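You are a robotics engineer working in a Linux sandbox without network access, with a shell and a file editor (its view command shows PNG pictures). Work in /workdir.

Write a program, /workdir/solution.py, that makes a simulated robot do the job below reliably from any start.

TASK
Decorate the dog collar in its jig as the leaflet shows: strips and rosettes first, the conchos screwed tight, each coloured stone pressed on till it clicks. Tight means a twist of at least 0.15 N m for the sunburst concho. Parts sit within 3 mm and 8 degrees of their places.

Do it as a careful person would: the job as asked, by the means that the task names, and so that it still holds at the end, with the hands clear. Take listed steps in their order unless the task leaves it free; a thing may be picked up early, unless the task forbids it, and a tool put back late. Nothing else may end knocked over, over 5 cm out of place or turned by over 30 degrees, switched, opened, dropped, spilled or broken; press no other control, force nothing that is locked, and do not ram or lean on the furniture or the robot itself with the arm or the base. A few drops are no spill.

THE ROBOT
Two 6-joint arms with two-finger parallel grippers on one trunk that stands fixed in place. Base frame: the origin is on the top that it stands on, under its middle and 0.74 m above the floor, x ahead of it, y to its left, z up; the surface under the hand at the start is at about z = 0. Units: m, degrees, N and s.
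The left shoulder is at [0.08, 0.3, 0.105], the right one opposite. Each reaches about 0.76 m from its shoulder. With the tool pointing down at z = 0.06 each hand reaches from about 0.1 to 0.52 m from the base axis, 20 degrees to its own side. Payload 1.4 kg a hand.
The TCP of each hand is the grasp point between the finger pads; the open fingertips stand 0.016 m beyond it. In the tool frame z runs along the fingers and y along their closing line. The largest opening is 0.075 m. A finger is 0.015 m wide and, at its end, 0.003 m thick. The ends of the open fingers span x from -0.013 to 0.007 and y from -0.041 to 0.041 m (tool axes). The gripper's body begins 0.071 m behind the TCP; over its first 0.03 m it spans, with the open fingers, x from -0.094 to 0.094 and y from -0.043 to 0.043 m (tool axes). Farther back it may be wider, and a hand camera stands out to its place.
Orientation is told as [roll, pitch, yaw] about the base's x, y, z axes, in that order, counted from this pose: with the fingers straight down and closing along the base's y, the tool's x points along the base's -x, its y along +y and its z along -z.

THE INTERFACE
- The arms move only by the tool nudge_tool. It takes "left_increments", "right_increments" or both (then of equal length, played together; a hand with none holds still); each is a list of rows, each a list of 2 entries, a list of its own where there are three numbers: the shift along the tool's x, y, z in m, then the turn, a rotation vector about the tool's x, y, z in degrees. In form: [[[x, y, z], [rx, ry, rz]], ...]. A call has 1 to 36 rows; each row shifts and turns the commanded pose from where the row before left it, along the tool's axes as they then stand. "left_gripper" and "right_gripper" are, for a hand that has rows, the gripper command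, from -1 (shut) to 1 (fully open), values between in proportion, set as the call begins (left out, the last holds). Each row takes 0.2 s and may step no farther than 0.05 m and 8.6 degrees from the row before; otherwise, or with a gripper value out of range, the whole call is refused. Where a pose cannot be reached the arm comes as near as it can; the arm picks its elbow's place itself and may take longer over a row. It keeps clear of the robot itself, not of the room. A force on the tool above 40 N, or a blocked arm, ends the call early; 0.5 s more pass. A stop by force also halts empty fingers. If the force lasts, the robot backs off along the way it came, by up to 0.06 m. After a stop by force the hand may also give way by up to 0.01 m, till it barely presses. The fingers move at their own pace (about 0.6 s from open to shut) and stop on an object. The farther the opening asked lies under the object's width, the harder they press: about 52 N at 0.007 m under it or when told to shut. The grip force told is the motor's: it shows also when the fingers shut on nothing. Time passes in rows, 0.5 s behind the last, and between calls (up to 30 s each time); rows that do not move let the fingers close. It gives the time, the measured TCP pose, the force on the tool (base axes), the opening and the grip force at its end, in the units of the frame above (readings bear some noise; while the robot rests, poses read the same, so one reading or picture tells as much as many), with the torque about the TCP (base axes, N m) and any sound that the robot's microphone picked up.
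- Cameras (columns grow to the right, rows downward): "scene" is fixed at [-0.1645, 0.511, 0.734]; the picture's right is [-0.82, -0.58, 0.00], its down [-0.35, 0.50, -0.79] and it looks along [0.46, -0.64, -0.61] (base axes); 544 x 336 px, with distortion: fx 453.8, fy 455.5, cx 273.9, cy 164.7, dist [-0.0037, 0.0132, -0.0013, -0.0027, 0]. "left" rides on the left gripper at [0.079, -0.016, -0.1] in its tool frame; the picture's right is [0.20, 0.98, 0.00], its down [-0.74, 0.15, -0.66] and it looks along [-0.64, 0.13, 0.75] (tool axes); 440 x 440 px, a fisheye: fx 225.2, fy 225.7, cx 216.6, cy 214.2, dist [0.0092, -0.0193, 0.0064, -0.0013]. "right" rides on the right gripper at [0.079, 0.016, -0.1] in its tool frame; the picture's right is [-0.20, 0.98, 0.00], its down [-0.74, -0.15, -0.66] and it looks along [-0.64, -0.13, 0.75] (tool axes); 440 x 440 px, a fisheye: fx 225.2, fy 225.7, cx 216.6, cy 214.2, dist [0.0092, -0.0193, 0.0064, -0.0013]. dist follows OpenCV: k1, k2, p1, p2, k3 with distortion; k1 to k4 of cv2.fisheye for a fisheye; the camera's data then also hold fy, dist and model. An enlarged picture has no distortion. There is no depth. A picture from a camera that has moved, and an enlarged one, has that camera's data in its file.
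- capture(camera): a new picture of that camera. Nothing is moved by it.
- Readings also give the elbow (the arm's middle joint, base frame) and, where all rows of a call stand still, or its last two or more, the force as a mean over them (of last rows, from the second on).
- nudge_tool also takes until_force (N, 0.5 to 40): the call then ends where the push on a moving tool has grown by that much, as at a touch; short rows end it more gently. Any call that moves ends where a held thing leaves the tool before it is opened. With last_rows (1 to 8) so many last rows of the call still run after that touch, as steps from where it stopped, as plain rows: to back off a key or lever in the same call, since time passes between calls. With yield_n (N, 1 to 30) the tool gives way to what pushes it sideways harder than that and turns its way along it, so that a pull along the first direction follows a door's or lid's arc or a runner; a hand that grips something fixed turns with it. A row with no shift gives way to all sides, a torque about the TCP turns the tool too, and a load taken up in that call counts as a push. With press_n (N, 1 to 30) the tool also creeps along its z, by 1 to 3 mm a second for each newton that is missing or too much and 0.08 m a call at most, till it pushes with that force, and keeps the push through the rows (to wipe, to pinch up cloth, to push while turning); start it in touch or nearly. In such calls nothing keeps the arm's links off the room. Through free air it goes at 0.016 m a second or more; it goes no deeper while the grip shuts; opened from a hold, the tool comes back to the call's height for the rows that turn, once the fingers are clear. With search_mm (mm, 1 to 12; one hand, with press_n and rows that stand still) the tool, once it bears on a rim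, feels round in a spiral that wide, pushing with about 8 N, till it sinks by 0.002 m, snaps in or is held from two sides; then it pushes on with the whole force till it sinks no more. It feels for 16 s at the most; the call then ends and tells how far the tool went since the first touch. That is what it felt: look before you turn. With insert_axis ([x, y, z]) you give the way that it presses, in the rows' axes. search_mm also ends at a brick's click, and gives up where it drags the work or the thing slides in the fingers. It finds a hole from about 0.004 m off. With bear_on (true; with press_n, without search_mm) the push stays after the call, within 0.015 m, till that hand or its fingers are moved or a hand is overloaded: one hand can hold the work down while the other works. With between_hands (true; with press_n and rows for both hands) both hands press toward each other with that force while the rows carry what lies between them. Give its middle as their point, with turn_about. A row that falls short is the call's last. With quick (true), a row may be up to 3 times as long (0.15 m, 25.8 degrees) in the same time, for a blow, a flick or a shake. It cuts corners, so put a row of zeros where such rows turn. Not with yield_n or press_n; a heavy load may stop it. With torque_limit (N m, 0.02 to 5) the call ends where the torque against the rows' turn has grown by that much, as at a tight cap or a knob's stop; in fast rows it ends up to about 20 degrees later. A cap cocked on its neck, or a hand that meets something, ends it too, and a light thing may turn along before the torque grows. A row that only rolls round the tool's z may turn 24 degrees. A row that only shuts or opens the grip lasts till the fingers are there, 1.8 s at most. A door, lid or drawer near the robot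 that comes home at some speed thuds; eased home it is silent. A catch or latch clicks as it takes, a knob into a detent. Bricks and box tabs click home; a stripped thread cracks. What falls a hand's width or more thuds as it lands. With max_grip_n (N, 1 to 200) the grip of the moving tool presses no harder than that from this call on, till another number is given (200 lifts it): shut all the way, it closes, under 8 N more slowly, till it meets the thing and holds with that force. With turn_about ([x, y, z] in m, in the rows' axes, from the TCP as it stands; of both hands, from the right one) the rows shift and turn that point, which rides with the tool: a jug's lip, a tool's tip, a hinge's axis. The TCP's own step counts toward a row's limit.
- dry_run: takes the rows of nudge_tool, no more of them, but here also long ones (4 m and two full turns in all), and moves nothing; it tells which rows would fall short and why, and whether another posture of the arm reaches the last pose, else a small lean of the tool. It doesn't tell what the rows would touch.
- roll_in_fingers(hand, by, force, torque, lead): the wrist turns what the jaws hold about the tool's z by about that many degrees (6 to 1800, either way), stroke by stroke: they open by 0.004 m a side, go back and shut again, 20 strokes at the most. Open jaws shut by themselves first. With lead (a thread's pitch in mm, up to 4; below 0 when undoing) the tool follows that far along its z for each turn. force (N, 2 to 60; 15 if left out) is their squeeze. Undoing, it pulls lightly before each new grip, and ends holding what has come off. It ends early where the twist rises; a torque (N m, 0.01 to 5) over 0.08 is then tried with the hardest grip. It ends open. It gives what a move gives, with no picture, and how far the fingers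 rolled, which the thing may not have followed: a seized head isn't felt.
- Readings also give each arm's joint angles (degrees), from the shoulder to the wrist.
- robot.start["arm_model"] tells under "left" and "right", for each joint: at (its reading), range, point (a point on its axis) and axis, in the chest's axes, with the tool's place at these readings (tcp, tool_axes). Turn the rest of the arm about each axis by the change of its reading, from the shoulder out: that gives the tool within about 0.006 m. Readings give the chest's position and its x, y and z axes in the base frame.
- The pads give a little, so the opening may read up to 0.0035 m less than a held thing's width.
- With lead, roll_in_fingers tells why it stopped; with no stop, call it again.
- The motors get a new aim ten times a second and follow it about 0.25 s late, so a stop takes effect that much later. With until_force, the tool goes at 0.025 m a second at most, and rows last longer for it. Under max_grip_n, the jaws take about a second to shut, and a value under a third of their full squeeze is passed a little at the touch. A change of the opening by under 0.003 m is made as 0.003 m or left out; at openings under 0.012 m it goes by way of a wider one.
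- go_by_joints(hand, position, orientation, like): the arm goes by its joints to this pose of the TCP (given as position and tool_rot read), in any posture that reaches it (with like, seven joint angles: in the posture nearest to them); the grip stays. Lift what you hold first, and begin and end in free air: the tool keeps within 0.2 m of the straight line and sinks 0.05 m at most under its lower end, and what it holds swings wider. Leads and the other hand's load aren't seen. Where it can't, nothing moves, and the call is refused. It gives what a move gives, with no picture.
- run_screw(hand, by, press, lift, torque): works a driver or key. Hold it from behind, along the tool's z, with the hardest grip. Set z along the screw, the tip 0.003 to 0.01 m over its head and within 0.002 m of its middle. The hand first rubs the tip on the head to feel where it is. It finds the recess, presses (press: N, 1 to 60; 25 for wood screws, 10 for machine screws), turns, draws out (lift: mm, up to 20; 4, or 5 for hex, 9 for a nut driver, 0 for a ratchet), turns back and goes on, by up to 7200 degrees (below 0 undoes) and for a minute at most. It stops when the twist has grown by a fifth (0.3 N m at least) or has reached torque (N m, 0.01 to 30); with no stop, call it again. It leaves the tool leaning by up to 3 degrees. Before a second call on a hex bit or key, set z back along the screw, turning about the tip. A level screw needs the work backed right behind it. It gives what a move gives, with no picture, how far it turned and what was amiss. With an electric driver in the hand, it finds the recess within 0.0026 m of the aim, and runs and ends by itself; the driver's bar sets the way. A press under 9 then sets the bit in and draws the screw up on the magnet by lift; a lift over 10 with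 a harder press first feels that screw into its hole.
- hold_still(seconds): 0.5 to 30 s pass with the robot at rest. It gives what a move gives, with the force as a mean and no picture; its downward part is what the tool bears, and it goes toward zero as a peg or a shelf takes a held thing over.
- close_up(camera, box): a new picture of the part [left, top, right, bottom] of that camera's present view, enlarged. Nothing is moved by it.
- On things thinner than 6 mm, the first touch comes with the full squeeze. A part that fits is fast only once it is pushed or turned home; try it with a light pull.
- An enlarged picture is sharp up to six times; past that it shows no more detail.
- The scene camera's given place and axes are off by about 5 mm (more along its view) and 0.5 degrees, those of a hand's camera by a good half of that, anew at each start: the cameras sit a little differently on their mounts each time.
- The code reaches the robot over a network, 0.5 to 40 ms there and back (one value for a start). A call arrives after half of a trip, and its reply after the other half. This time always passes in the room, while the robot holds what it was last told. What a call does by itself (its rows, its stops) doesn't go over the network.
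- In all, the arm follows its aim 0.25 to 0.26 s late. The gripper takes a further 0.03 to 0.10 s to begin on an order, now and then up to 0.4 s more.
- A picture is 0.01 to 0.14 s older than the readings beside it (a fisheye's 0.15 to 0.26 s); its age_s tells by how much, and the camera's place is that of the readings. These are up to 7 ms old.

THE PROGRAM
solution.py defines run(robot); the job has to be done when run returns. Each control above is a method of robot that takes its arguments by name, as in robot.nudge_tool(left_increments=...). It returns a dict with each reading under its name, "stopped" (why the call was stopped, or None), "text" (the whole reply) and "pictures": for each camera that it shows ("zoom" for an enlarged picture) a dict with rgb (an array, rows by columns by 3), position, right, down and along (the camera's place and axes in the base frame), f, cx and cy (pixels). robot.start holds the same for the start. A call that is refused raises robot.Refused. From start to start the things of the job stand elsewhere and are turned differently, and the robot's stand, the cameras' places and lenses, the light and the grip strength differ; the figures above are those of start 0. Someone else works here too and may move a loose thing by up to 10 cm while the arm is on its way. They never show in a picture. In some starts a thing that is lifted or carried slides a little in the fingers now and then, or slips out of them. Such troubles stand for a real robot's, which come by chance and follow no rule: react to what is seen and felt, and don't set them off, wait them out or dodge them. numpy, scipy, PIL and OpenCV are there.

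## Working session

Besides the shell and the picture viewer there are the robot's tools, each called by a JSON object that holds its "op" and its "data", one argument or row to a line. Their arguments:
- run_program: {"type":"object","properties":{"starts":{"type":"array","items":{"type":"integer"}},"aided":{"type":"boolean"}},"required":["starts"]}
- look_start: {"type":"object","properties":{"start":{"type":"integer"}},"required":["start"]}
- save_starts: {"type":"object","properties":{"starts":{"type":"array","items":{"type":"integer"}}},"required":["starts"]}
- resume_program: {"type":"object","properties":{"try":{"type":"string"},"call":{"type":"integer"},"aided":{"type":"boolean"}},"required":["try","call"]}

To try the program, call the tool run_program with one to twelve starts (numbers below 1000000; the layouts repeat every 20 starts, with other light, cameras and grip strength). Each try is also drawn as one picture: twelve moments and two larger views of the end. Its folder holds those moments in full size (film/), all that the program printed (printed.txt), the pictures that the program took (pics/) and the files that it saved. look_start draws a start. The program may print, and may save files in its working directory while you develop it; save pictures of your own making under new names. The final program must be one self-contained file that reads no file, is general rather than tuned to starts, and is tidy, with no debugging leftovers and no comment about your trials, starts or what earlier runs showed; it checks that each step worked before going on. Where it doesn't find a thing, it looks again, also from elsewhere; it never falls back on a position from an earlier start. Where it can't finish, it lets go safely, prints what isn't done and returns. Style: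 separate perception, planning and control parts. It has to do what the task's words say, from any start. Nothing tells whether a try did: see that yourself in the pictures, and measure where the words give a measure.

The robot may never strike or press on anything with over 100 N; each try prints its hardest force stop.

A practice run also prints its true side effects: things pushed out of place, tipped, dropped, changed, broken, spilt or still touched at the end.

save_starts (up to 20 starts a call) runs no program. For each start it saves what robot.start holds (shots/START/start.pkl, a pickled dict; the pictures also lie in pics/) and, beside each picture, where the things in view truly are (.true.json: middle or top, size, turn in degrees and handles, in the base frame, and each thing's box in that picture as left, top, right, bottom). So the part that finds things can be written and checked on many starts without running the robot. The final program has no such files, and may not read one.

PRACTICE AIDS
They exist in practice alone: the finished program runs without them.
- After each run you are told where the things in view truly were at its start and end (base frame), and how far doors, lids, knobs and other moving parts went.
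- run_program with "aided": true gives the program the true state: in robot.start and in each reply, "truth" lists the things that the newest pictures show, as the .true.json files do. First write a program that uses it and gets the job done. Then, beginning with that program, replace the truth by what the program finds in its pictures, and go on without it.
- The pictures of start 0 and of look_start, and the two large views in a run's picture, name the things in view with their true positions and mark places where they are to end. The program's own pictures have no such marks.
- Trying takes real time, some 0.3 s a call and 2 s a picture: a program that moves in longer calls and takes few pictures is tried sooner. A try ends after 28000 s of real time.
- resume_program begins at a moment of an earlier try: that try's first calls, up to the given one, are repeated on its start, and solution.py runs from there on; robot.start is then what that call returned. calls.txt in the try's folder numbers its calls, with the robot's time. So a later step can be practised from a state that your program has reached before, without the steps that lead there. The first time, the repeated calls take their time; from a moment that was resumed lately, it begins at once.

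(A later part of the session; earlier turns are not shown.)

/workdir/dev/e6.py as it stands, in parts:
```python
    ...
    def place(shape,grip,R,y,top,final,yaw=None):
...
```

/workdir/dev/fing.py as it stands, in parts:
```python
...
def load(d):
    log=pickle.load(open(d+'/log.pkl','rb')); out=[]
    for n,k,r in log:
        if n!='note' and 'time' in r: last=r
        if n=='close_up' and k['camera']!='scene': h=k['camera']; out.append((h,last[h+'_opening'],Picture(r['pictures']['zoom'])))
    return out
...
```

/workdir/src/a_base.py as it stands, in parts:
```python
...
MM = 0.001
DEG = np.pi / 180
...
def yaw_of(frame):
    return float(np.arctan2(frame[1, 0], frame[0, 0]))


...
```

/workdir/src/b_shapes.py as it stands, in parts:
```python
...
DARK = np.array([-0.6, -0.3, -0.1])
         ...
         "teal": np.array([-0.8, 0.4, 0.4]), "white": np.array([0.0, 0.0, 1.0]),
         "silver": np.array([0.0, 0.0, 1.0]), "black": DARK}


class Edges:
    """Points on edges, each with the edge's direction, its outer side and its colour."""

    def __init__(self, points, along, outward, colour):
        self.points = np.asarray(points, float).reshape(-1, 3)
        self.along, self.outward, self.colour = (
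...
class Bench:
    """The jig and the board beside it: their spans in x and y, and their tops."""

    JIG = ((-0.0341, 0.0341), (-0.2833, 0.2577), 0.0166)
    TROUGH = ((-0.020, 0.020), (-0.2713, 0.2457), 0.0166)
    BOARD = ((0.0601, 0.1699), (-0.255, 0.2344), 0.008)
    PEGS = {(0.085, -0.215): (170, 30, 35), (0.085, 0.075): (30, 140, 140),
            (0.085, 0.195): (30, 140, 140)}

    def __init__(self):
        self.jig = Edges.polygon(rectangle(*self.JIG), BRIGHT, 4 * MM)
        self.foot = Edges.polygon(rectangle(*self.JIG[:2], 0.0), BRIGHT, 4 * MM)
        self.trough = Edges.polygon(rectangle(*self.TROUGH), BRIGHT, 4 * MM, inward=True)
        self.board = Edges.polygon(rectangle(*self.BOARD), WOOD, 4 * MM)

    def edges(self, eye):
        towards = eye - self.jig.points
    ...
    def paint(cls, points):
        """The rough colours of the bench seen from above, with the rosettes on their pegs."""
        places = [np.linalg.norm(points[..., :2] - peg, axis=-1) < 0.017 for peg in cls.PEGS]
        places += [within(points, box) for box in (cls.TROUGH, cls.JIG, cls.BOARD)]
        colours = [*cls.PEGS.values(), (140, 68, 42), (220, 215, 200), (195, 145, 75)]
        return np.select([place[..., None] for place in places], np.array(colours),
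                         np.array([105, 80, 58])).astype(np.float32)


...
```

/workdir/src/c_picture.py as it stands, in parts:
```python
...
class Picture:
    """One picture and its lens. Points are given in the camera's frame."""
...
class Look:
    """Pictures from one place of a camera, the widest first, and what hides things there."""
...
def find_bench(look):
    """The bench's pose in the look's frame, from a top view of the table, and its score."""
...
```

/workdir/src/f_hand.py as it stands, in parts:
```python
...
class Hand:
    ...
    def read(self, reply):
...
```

```bash
cd /workdir; python3 - <<'E'
import re
p='src/b_shapes.py'; s=open(p).read()
s=s.replace('''         "silver": np.array([0.0, 0.0, 1.0]), "black": DARK}
''','''         "silver": np.array([0.0, 0.0, 1.0]), "black": DARK}

# The colours of the things in a usual light.
PALETTE = {"table": (86, 62, 43), "board": (139, 99, 57), "leather": (97, 46, 25),
           "white": (188, 179, 160), "silver": (135, 128, 119), "black": (29, 26, 24),
           "red": (146, 41, 33), "blue": (51, 82, 136), "teal": (39, 133, 141),
           "brass": (104, 65, 20)}
''')
s=s.replace('''    PEGS = {(0.085, -0.215): (170, 30, 35), (0.085, 0.075): (30, 140, 140),
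            (0.085, 0.195): (30, 140, 140)}
''','''    PEGS = {(0.085, -0.215): "red", (0.085, 0.075): "teal", (0.085, 0.195): "teal"}
    RESTS = [((0.131, 0.159), (y - 0.004, y + 0.004), 0.016) for y in (-0.215, -0.155, 0.135, 0.195)]
''')
s=s.replace('''        colours = [*cls.PEGS.values(), (140, 68, 42), (220, 215, 200), (195, 145, 75)]
        return np.select([place[..., None] for place in places], np.array(colours),
                         np.array([105, 80, 58])).astype(np.float32)''','''        colours = [PALETTE[name] for name in (*cls.PEGS.values(), "leather", "white", "board")]
        return np.select([place[..., None] for place in places], np.array(colours),
                         np.array(PALETTE["table"])).astype(np.float32)''')
open(p,'w').write(s)
E
cat > dev/t14.py <<'E'
exec(open('/workdir/dev/common.py').read())
for d in sorted(glob.glob('/workdir/runs/01[67]*')):
    log=pickle.load(open(d+'/log.pkl','rb')); org=[r for n,k,r in log if n=='note' and k=='org'][0]['org']
    p=Picture(log[0][2]['pictures']['scene']); B,sc=find_bench(Look([p],p.stated_pose)); print(d[-2:],((B[:3,3]-org)/MM).round(0)[:2],round(yaw_of(B)/DEG),round(sc,2),end=' | ')
E
python3 dev/t14.py
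```

```text
40 [-4. -4.] 0 0.75 | 41 [6. 6.] 0 0.77 | 42 [ 2. -2.] 0 0.74 | 43 [8. 2.] 0 0.71 | 44 [ 6. -2.] 0 0.77 | 45 [ 4. -4.] 0 0.56 | 46 [ 6. -6.] 0 0.78 | 47 [ 8. -4.] 0 0.71 | 48 [-4.  4.] 0 0.68 | 49 [-2. -2.] 0 0.65 | 50 [  4. -12.] 0 0.74 | 51 [ 8. -8.] 0 0.68 | 52 [-2.  4.] 0 0.78 | 53 [ 4. 12.] 0 0.67 | 54 [-6.  2.] 0 0.76 | 55 [ 6. 10.] 0 0.79 | 56 [-10. -10.] 0 0.75 | 57 [-10.   6.] 0 0.79 | 58 [2. 4.] 0 0.65 | 59 [ 2. -2.] 0 0.73 | 
```

```bash
cd /workdir && cat src/a_base.py src/b_shapes.py
```

```text
"""Decorates the dog collar in its jig: strips, rosettes, conchos, stones.

The file has five parts: geometry, the shapes of the things, perception, planning and
control. All poses are 4 x 4 matrices in the bench frame, whose origin lies on the table
under the collar's middle post, with y along the collar toward the buckle and z up.
"""
from dataclasses import dataclass, field

import cv2
import numpy as np
from scipy.ndimage import gaussian_filter1d
from scipy.spatial import ConvexHull
from scipy.spatial.transform import Rotation

# ======================================================================================
# Geometry
# ======================================================================================

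MM = 0.001
DEG = np.pi / 180
UP = np.array([0.0, 0.0, 1.0])
TOOL_DOWN = np.diag([-1.0, 1.0, -1.0])
HANDS = ("right", "left")


def unit(vectors):
    vectors = np.asarray(vectors, float)
    return vectors / np.maximum(np.linalg.norm(vectors, axis=-1, keepdims=True), 1e-12)


def rotation(vector):
    return cv2.Rodrigues(np.asarray(vector, float))[0]


def rotation_vector(matrix):
    return Rotation.from_matrix(matrix).as_rotvec()


def pose(position=(0, 0, 0), axes=np.eye(3)):
    result = np.eye(4)
    result[:3, :3], result[:3, 3] = axes, position
    return result


def inverse(frame):
    return pose(-frame[:3, :3].T @ frame[:3, 3], frame[:3, :3].T)


def apply(frame, points):
    return np.asarray(points) @ frame[:3, :3].T + frame[:3, 3]


def shifted(frame, shift):
    return pose(shift) @ frame


def motion(twist, pivot):
    """The rigid motion that turns by twist[3:] about the pivot and shifts by twist[:3]."""
    turn = rotation(twist[3:])
    return pose(pivot + twist[:3] - turn @ pivot, turn)


def twist_of(frame, pivot):
    return np.r_[apply(frame, pivot) - pivot, rotation_vector(frame[:3, :3])]


def difference(goal, frame):
    return twist_of(goal @ inverse(frame), frame[:3, 3])


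def angle_between(a, b):
    return float(np.arccos(np.clip(unit(a) @ unit(b), -1, 1)))


def turn_onto(a, b):
    """The smallest rotation that brings direction a to direction b."""
    axis = np.cross(a, b)
    if np.linalg.norm(axis) < 1e-9:
        axis = np.cross(a, [0.6, 0.8, 0.01])
    return rotation(unit(axis) * angle_between(a, b))


def yaw_of(frame):
    return float(np.arctan2(frame[1, 0], frame[0, 0]))


def wrapped(angle, period=2 * np.pi):
    return (angle + period / 2) % period - period / 2


def circle(radius, height, count, phase=0.0):
    angles = phase + np.arange(count) * 2 * np.pi / count
    return np.c_[radius * np.cos(angles), radius * np.sin(angles), np.full(count, height)]


def spread(shift, turn):
    """A diagonal covariance of a twist from its standard deviations."""
    return np.diag(np.r_[np.broadcast_to(shift, 3), np.broadcast_to(turn, 3)] ** 2)


class Chain:
    """The forward and inverse kinematics of one arm, as its readings tell them."""

    JOINTS = [0, 1, 3, 4, 5, 6]

    def __init__(self, start, hand):
        model = start["arm_model"][hand]
        chest = np.array([0.0, 0.0, start["chest position"][2]])
        self.rest = np.array(model["at"])[self.JOINTS] * DEG
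        self.limits = np.array(model["range"])[self.JOINTS] * DEG
        self.points = np.array(model["point"])[self.JOINTS] + chest
        self.axes = unit(np.array(model["axis"])[self.JOINTS])
        left, _, right = np.linalg.svd(np.array(model["tool_axes"]).T)
        self.tool = pose(model["tcp"] + chest, left @ right)

    def solve(self, joints):
        """The tool's pose, and the axis and a point on the axis of each joint."""
        turn, shift = np.eye(3), np.zeros(3)
        axes, points = np.empty((6, 3)), np.empty((6, 3))
        for i, angle in enumerate(joints - self.rest):
            axes[i], points[i] = turn @ self.axes[i], turn @ self.points[i] + shift
            turn = turn @ rotation(self.axes[i] * angle)
            shift = points[i] - turn @ self.points[i]
        return pose(shift, turn) @ self.tool, axes, points

    def forward(self, joints):
        return self.solve(joints)[0]

    def jacobian(self, joints):
        tool, axes, points = self.solve(joints)
        return np.vstack([np.cross(axes, tool[:3, 3] - points).T, axes.T])

    def guess(self, goal):
        """An elbow-up posture that faces the goal."""
        reach = goal[:2, 3] - self.points[0, :2]
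        heading = np.arctan2(reach[1], reach[0])
        roll = wrapped(yaw_of(goal @ pose(axes=TOOL_DOWN)) - heading)
        signs = np.sign(self.axes[:, 2])
        return np.array([heading * signs[0], 0.5, 1.6, 1.0, np.pi / 2, roll * signs[5]])

    def backward(self, goal, joints=None):
        """The joint angles that reach the goal, or None; the limits are not checked."""
        joints = np.array(self.guess(goal) if joints is None else joints)
        for _ in range(25):
            tool, axes, points = self.solve(joints)
            error = np.r_[goal[:3, 3] - tool[:3, 3],
                          cv2.Rodrigues(goal[:3, :3] @ tool[:3, :3].T)[0].ravel()]
            if np.abs(error).max() < 2e-5:
                return joints
            jacobian = np.vstack([np.cross(axes, tool[:3, 3] - points).T, axes.T])
            step = np.linalg.solve(jacobian.T @ jacobian + 1e-6 * np.eye(6), jacobian.T @ error)
            joints += step * min(1.0, 0.5 / np.abs(step).max())
        return None

    def margin(self, joints):
        """How far the posture keeps from the nearest joint limit."""
        return min((joints - self.limits[:, 0]).min(), (self.limits[:, 1] - joints).min())


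class Hull:
    """A convex solid."""

    def __init__(self, corners):
        self.corners = np.asarray(corners, float)
        planes = np.unique(ConvexHull(self.corners).equations.round(7), axis=0)
        self.normals, self.offsets = planes[:, :3], planes[:, 3]

    def distance(self, points):
        """At most the distance of each point from the solid; below zero inside it."""
        return (points @ self.normals.T + self.offsets).max(axis=1)

    def hides(self, eye, points, margin=0.0):
        """Whether the solid, grown by the margin, lies between the eye and each point."""
        height = self.normals @ eye + self.offsets - margin
        rate = (points - eye) @ self.normals.T
        crossing = -height / np.where(np.abs(rate) < 1e-12, 1e-12, rate)
        enters = np.where(rate < 0, crossing, 0).max(axis=1)
        leaves = np.where(rate >= 0, crossing, 1).min(axis=1)
        return np.maximum(enters, 0) < np.minimum(leaves, 1)


# ======================================================================================
# The shapes of the things
# ======================================================================================

# Weights of red, green and blue whose sum falls where one leaves a thing of that colour.
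BRIGHT = np.array([0.3, 0.4, 0.3])
DARK = np.array([-0.6, -0.3, -0.1])
WOOD = np.array([0.6, 0.4, 0.0])
BRASS = np.array([0.3, 0.1, -1.1])
TINTS = {"red": np.array([0.5, -1.0, 0.5]), "blue": np.array([-0.6, 0.0, 0.6]),
         "teal": np.array([-0.8, 0.4, 0.4]), "white": np.array([0.0, 0.0, 1.0]),
         "silver": np.array([0.0, 0.0, 1.0]), "black": DARK}

# The colours of the things in a usual light.
PALETTE = {"table": (86, 62, 43), "board": (139, 99, 57), "leather": (97, 46, 25),
           "white": (188, 179, 160), "silver": (135, 128, 119), "black": (29, 26, 24),
           "red": (146, 41, 33), "blue": (51, 82, 136), "teal": (39, 133, 141),
           "brass": (104, 65, 20)}


class Edges:
    """Points on edges, each with the edge's direction, its outer side and its colour."""

    def __init__(self, points, along, outward, colour):
        self.points = np.asarray(points, float).reshape(-1, 3)
        self.along, self.outward, self.colour = (
            np.broadcast_to(np.asarray(value, float), self.points.shape)
            for value in (along, outward, colour))

    def __len__(self):
        return len(self.points)

    def __add__(self, other):
        return Edges(*(np.vstack(pair) for pair in zip(self.columns(), other.columns())))

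    def __getitem__(self, chosen):
        return Edges(*(column[chosen] for column in self.columns()))

    def columns(self):
        return self.points, self.along, self.outward, self.colour

    def moved(self, frame):
        turn = frame[:3, :3].T
        return Edges(apply(frame, self.points), self.along @ turn, self.outward @ turn,
                     self.colour)

    def facing(self, eye, normals):
        return ((eye - self.points) * normals).sum(1) > 0

    @staticmethod
    def join(parts):
        return Edges(*(np.vstack(column) for column in zip(*(p.columns() for p in parts))))

    @staticmethod
    def line(start, end, outward, colour, count, spare=0.08):
        start, end = np.asarray(start, float), np.asarray(end, float)
        shares = np.linspace(spare, 1 - spare, count)[:, None]
        return Edges(start + shares * (end - start), unit(end - start), outward, colour)

    @staticmethod
    def polygon(corners, colour, spacing, inward=False):
        """The sides of a level polygon whose corners run anticlockwise."""
        sides = []
        for start, end in zip(corners, np.roll(corners, -1, axis=0)):
            length = np.linalg.norm(end - start)
            outward = np.cross(unit(end - start), -UP if inward else UP)
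            sides.append(Edges.line(start, end, outward, colour, int(length / spacing) + 1,
                                    min(0.25, 0.6 * spacing / length)))
        return Edges.join(sides)

    @staticmethod
    def ring(radius, height, colour, count, inward=False):
        radial = circle(1.0, 0.0, count)
        return Edges(circle(radius, height, count), np.cross(UP, radial),
                     -radial if inward else radial, colour)

    @staticmethod
    def seams(x, ys, z, width, length, colour):
        """Two rows of stitches along y; the width and length are half those of a stitch."""
        outward = circle(1.0, 0.0, 4)
        stitch = Edges(outward * [width, length, 0], np.cross(UP, outward), outward, colour)
        return Edges.join([stitch.moved(pose([side * x, y, z])) for side in (-1, 1) for y in ys])

    @staticmethod
    def flanks(radius, bottom, top, eye, colour, count):
        """The two lines along which an upright cylinder turns away from the eye."""
        heading = np.arctan2(eye[1], eye[0])
        aside = np.arccos(min(1.0, radius / np.hypot(eye[0], eye[1])))
        radials = [np.array([np.cos(a), np.sin(a), 0]) for a in (heading - aside, heading + aside)]
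        return Edges.join([Edges.line(radius * radial + bottom * UP, radius * radial + top * UP,
                                      radial, colour, count, 0.15) for radial in radials])


def rectangle(xs, ys, z):
    return np.array([[xs[0], ys[0], z], [xs[1], ys[0], z], [xs[1], ys[1], z], [xs[0], ys[1], z]])


def within(points, box, grown=0.0):
    xs, ys = box[:2]
    return ((points[..., 0] > xs[0] - grown) & (points[..., 0] < xs[1] + grown)
            & (points[..., 1] > ys[0] - grown) & (points[..., 1] < ys[1] + grown))


class Gripper:
    """The hand in the tool's frame. A finger's corners are told from its pad outward."""

    TIP = 16 * MM
    FULL_OPENING = 75 * MM
    PAD_NEAR, PAD_FAR, PAD_SLANT, NAIL, OUTER, KINK, SHANK = np.array([
        [5.5, 0, 16], [-5.0, 0, 16.2], [-20.1, 0, -0.4], [5.5, 1.47, 16.24],
        [5.83, 3.2, 15], [6.0, 7.4, -9.7], [6.14, 13.0, -24.2]]) * MM
    END = np.array([[6, 0, 16.2], [6, 3, 16.2], [-5, 0, 16.2], [-5, 3, 16.2], [6, 0, -10],
                    [6, 7.4, -10], [-29, 0, -10], [-29, 6, -10]]) * MM
    ROOT = np.array([[6, 0, -10], [6, 7.4, -10], [-29, 0, -10], [-29, 6, -10], [8, 0, -72],
                     [8, 28, -72], [8, 27, -55], [-80, 0, -72], [-80, 20, -72]]) * MM
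    BODY = Hull([[x, y, z] for x in (-0.094, 0.02) for y in (-0.06, 0.06) for z in (-0.062, -0.25)])
    cache = {}

    @classmethod
    def fingers(cls, opening):
        key = round(opening / (0.2 * MM))
        if key not in cls.cache:
            cls.cache[key] = [Hull((corners + [0, opening / 2, 0]) * [1, side, 1])
                              for corners in (cls.END, cls.ROOT) for side in (-1, 1)]
        return cls.cache[key]

    @classmethod
    def edges(cls, opening, eye):
        parts = []
        for side in (-1, 1):
            lines = [(cls.OUTER, cls.KINK, [0, 1, 0], 12), (cls.KINK, cls.SHANK, [0, 1, 0], 8),
                     (cls.NAIL - [0, 0.3 * MM, 0], cls.NAIL + [0, 0.3 * MM, 0], UP, 5)]
            if side * eye[1] < opening / 2 - 3 * MM:
                lines += [(cls.PAD_NEAR, cls.PAD_FAR, [0, -1, 0], 8),
                          (cls.PAD_FAR, cls.PAD_SLANT, [0, -1, 0], 12)]
            mirror, out = np.array([1, side, 1]), np.array([0, opening / 2, 0])
            parts += [Edges.line((start + out) * mirror, (end + out) * mirror, outward * mirror,
                                 DARK, count, 0.12) for start, end, outward, count in lines]
        return Edges.join(parts)


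def prism_outline(top, bottom, eye):
    """The outline of a prism from the edges of its top and bottom faces."""
    wall_shows = top.facing(eye, top.outward)
    if eye[2] < bottom.points[0, 2]:
        wall_shows = ~wall_shows
    return top[~wall_shows] + bottom[wall_shows]


class Bench:
    """The jig and the board beside it: their spans in x and y, and their tops."""

    JIG = ((-0.0341, 0.0341), (-0.2833, 0.2577), 0.0166)
    TROUGH = ((-0.020, 0.020), (-0.2713, 0.2457), 0.0166)
    BOARD = ((0.0601, 0.1699), (-0.255, 0.2344), 0.008)
    PEGS = {(0.085, -0.215): "red", (0.085, 0.075): "teal", (0.085, 0.195): "teal"}
    RESTS = [((0.131, 0.159), (y - 0.004, y + 0.004), 0.016) for y in (-0.215, -0.155, 0.135, 0.195)]

    def __init__(self):
        self.jig = Edges.polygon(rectangle(*self.JIG), BRIGHT, 4 * MM)
        self.foot = Edges.polygon(rectangle(*self.JIG[:2], 0.0), BRIGHT, 4 * MM)
        self.trough = Edges.polygon(rectangle(*self.TROUGH), BRIGHT, 4 * MM, inward=True)
        self.board = Edges.polygon(rectangle(*self.BOARD), WOOD, 4 * MM)

    def edges(self, eye):
        towards = eye - self.jig.points
        wall = (towards * self.jig.outward).sum(1) / towards[:, 2]
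        return (self.jig[(wall < 0) | (wall > 0.35)] + self.foot[wall > 0.35] + self.board
                + self.trough[~self.trough.facing(eye, self.trough.outward)])

    @classmethod
    def height(cls, points, grown=0.0):
        return np.select([within(points, cls.JIG, grown), within(points, cls.BOARD, grown)],
                         [cls.JIG[2], cls.BOARD[2]], 0.0)

    @classmethod
    def paint(cls, points):
        """The rough colours of the bench seen from above, with the rosettes on their pegs."""
        places = [np.linalg.norm(points[..., :2] - peg, axis=-1) < 0.017 for peg in cls.PEGS]
        places += [within(points, box) for box in (cls.TROUGH, cls.JIG, cls.BOARD)]
        colours = [PALETTE[name] for name in (*cls.PEGS.values(), "leather", "white", "board")]
        return np.select([place[..., None] for place in places], np.array(colours),
                         np.array(PALETTE["table"])).astype(np.float32)


class Pin:
    """A pin or post on the collar; above its neck it is chamfered."""

    def __init__(self, y, radius, neck, top, colour):
        self.y, self.radius, self.neck, self.top, self.colour = y, radius, neck, top, colour

    def edges(self, eye):
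        eye = eye - [0, self.y, 0]
        foot, neck = (Edges.ring(self.radius, z, self.colour, 16) for z in (Collar.TOP, self.neck))
        nearness = foot.outward @ unit(eye * [1, 1, 0])
        edges = (Edges.flanks(self.radius, Collar.TOP, self.neck, eye, self.colour, 6)
                 + foot[nearness > 0.3] + neck[(nearness < -0.1) & (nearness > -0.8)])
        return edges.moved(pose([0, self.y, 0]))


class Collar:
    """The strap in the jig, with its pins, posts and two rows of stitches."""

    TOP = 14.3 * MM
    PIN = (1.96 * MM, 20.0 * MM, 22.2 * MM, np.array([-0.25, 1.0, -1.0]))
    POST = (2.54 * MM, 20.95 * MM, 22.8 * MM, TINTS["silver"])
    PINS = (-0.160, -0.128, -0.096, 0.096, 0.128, 0.160)
    POSTS = (-0.054, 0.0, 0.054)

    def __init__(self):
        self.pins = ([Pin(y, *self.PIN) for y in self.PINS]
                     + [Pin(y, *self.POST) for y in self.POSTS])
        self.stitches = Edges.seams(16.47 * MM, (1.55 + 4.01 * np.arange(-52, 45)) * MM, 14.35 * MM,
                                    0.39 * MM, 1.49 * MM, np.array([-0.3, 0.6, 0.6]))

    def edges(self, eye):
        return Edges.join([self.stitches] + [pin.edges(eye) for pin in self.pins])


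class Stone:
    """A brass cup with a coloured dome. Every part's frame has z up from its underside."""

    name = "stone"
    RADIUS, BEZEL, SHOULDER, HEIGHT = 8 * MM, 7.15 * MM, 7.78 * MM, 12.15 * MM
    DOME, DOME_CENTRE, HOLE = 6.89 * MM, 7.72 * MM, 2.4 * MM
    period = 0.0

    def __init__(self, colour):
        self.colour = colour
        self.semi_axes = np.array([self.DOME, self.DOME, self.HEIGHT - self.DOME_CENTRE])
        rings = [circle(np.cos(a), np.sin(a), 16) for a in np.linspace(0, 1.4, 5)]
        self.dome = Hull(np.vstack(rings) * self.semi_axes + self.DOME_CENTRE * UP)
        self.cup = Hull(np.vstack([circle(self.RADIUS, z, 24) for z in (0, self.BEZEL)]))
        self.solid = Hull(np.vstack([self.cup.corners, self.dome.corners]))

    def dome_edges(self, eye):
        centre, tint = self.DOME_CENTRE * UP, TINTS[self.colour]
        scaled = (eye - centre) / self.semi_axes
        near = 1 / np.linalg.norm(scaled)
        rim = Edges.ring(np.sqrt(1 - near ** 2), near, tint, 48)
        rim = rim.moved(pose(axes=turn_onto(UP, scaled)))
        rim = Edges(centre + rim.points * self.semi_axes, rim.along * self.semi_axes,
                    unit(rim.outward / self.semi_axes), tint)
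        rise = (self.SHOULDER - self.DOME_CENTRE) / self.semi_axes[2]
        foot = Edges.ring(self.DOME * np.sqrt(1 - rise ** 2), self.SHOULDER, tint, 48)
        foot = foot[foot.facing(eye, (foot.points - centre) / self.semi_axes ** 2)]
        edges = rim[rim.points[:, 2] > self.SHOULDER] + foot
        return edges[~self.cup.hides(eye, edges.points, -0.1 * MM)]

    def edges(self, eye):
        bezel = Edges.ring(self.RADIUS, self.BEZEL, BRASS, 40)
        base = Edges.ring(self.RADIUS, 0.0, BRASS, 40)
        wall = bezel.facing(eye, bezel.outward)
        cup = Edges.flanks(self.RADIUS, 0.0, self.BEZEL, eye, BRASS, 5)
        if eye[2] > 0:
            cup += base[wall] + bezel[~wall] + Edges(bezel.points, bezel.along, -UP, WOOD)[wall]
        else:
            cup += (Edges.ring(self.RADIUS, 0.0, np.array([0.5, 0.5, -1.0]), 40)
                    + Edges.ring(self.HOLE, 0.0, WOOD, 16, inward=True))
        return self.dome_edges(eye) + cup[~self.dome.hides(eye, cup.points, 0.3 * MM * (eye[2] > 0))]


class Concho:
    """A silver disc with twelve dark rays on its shallow dome."""

    name = "concho"
    RADIUS, RIM, SHOULDER, HEIGHT, HOLE = 13.5 * MM, 13.52 * MM, 7.6 * MM, 11 * MM, 2.5 * MM
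    RAY = (2.69 * MM, 8.23 * MM, 11.81 * MM, 0.83 * MM)
    RAY_HEIGHTS = (11.13 * MM, 10.12 * MM, 8.47 * MM)
    period = np.pi / 6

    def __init__(self, colour="silver"):
        self.colour = colour
        self.solid = Hull(np.vstack([circle(self.RADIUS, 0, 24), circle(4 * MM, self.HEIGHT, 8),
                                     circle(self.RADIUS, self.SHOULDER, 24)]))
        (inner, middle, outer, width), heights = self.RAY, self.RAY_HEIGHTS
        ray = Edges.join([Edges.line([end, 0.15 * side * width, z], [middle, side * width, heights[1]],
                                     [0, side, 0], DARK, 2, 0.3)
                          for end, z in ((inner, heights[0]), (outer, heights[2]))
                          for side in (-1, 1)])
        self.rays = Edges.join([ray.moved(pose(axes=rotation(k * self.period * UP)))
                                for k in range(12)])

    def edges(self, eye):
        silver = TINTS["silver"]
        if eye[2] < 0:
            return (Edges.ring(self.RADIUS, 0.0, silver, 60)
                    + Edges.ring(self.HOLE, 0.0, silver, 16, inward=True))
        return self.rays + Edges.ring(self.RIM, self.SHOULDER, silver, 72)


class Rosette:
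    """A leather disc with sixteen scallops."""

    name = "rosette"
    RADIUS, SCALLOP, HEIGHT, HOLE = 18.27 * MM, 1.55 * MM, 3 * MM, 2.95 * MM
    period = np.pi / 8

    def __init__(self, colour):
        self.colour = colour
        self.solid = Hull(np.vstack([circle(self.RADIUS, z, 16) for z in (0, self.HEIGHT)]))
        angles = (np.arange(16)[:, None] + np.linspace(-0.34, 0.34, 5)).ravel() * self.period
        points, ahead = self.border(angles), self.border(angles + 1e-4)
        along = unit(ahead - points)
        self.bottom = Edges(points, along, np.cross(along, UP), TINTS[colour])
        self.top = self.bottom.moved(pose(self.HEIGHT * UP))

    def border(self, angles):
        radii = self.RADIUS - self.SCALLOP * (1 - np.abs(np.cos(8 * angles)))
        return np.c_[radii * np.cos(angles), radii * np.sin(angles), 0 * angles]

    def edges(self, eye):
        hole = Edges.ring(self.HOLE, self.HEIGHT * (eye[2] > 0), TINTS[self.colour], 16, True)
        edges = prism_outline(self.top, self.bottom, eye)
        clear = np.abs((unit(eye * [1, 1, 0]) * unit(edges.points * [1, 1, 0])).sum(1)) > 0.35
        return edges[clear | (np.abs(edges.points[:, 2] - self.HEIGHT * (eye[2] > 0)) < 1e-6)] + hole


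class Strip:
    """A black leather strip along y with pointed ends and three holes."""

    name = "strip"
    RADIUS, SIDE, POINT, HEIGHT = 12.86 * MM, 40.8 * MM, 49.15 * MM, 3 * MM
    HOLE, PITCH = 2.96 * MM, 32 * MM
    period = np.pi

    def __init__(self, colour="black"):
        self.colour = colour
        half = np.array([[self.RADIUS, -self.SIDE, 0], [self.RADIUS, self.SIDE, 0],
                         [0, self.POINT, 0]])
        self.bottom = Edges.polygon(np.vstack([half, -half]), DARK, 2 * MM)
        self.top = self.bottom.moved(pose(self.HEIGHT * UP))
        self.solid = Hull(np.vstack([half, -half, half + self.HEIGHT * UP, self.HEIGHT * UP - half]))
        self.holes = [Edges.join([Edges.ring(self.HOLE, z, DARK, 10, True).moved(pose([0, y, 0]))
                                  for y in (-self.PITCH, 0, self.PITCH)]) for z in (self.HEIGHT, 0)]
        self.stitches = Edges.seams(10.8 * MM, 4.01 * MM * np.arange(-9.5, 10), self.HEIGHT,
                                    0.39 * MM, 1.49 * MM, 2 * BRIGHT)

    def edges(self, eye):
        holes = prism_outline(*self.holes, eye)
        across = np.abs((unit((eye - holes.points) * [1, 1, 0]) * holes.outward).sum(1))
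        return prism_outline(self.top, self.bottom, eye) + holes[across > 0.6] + self.stitches
```

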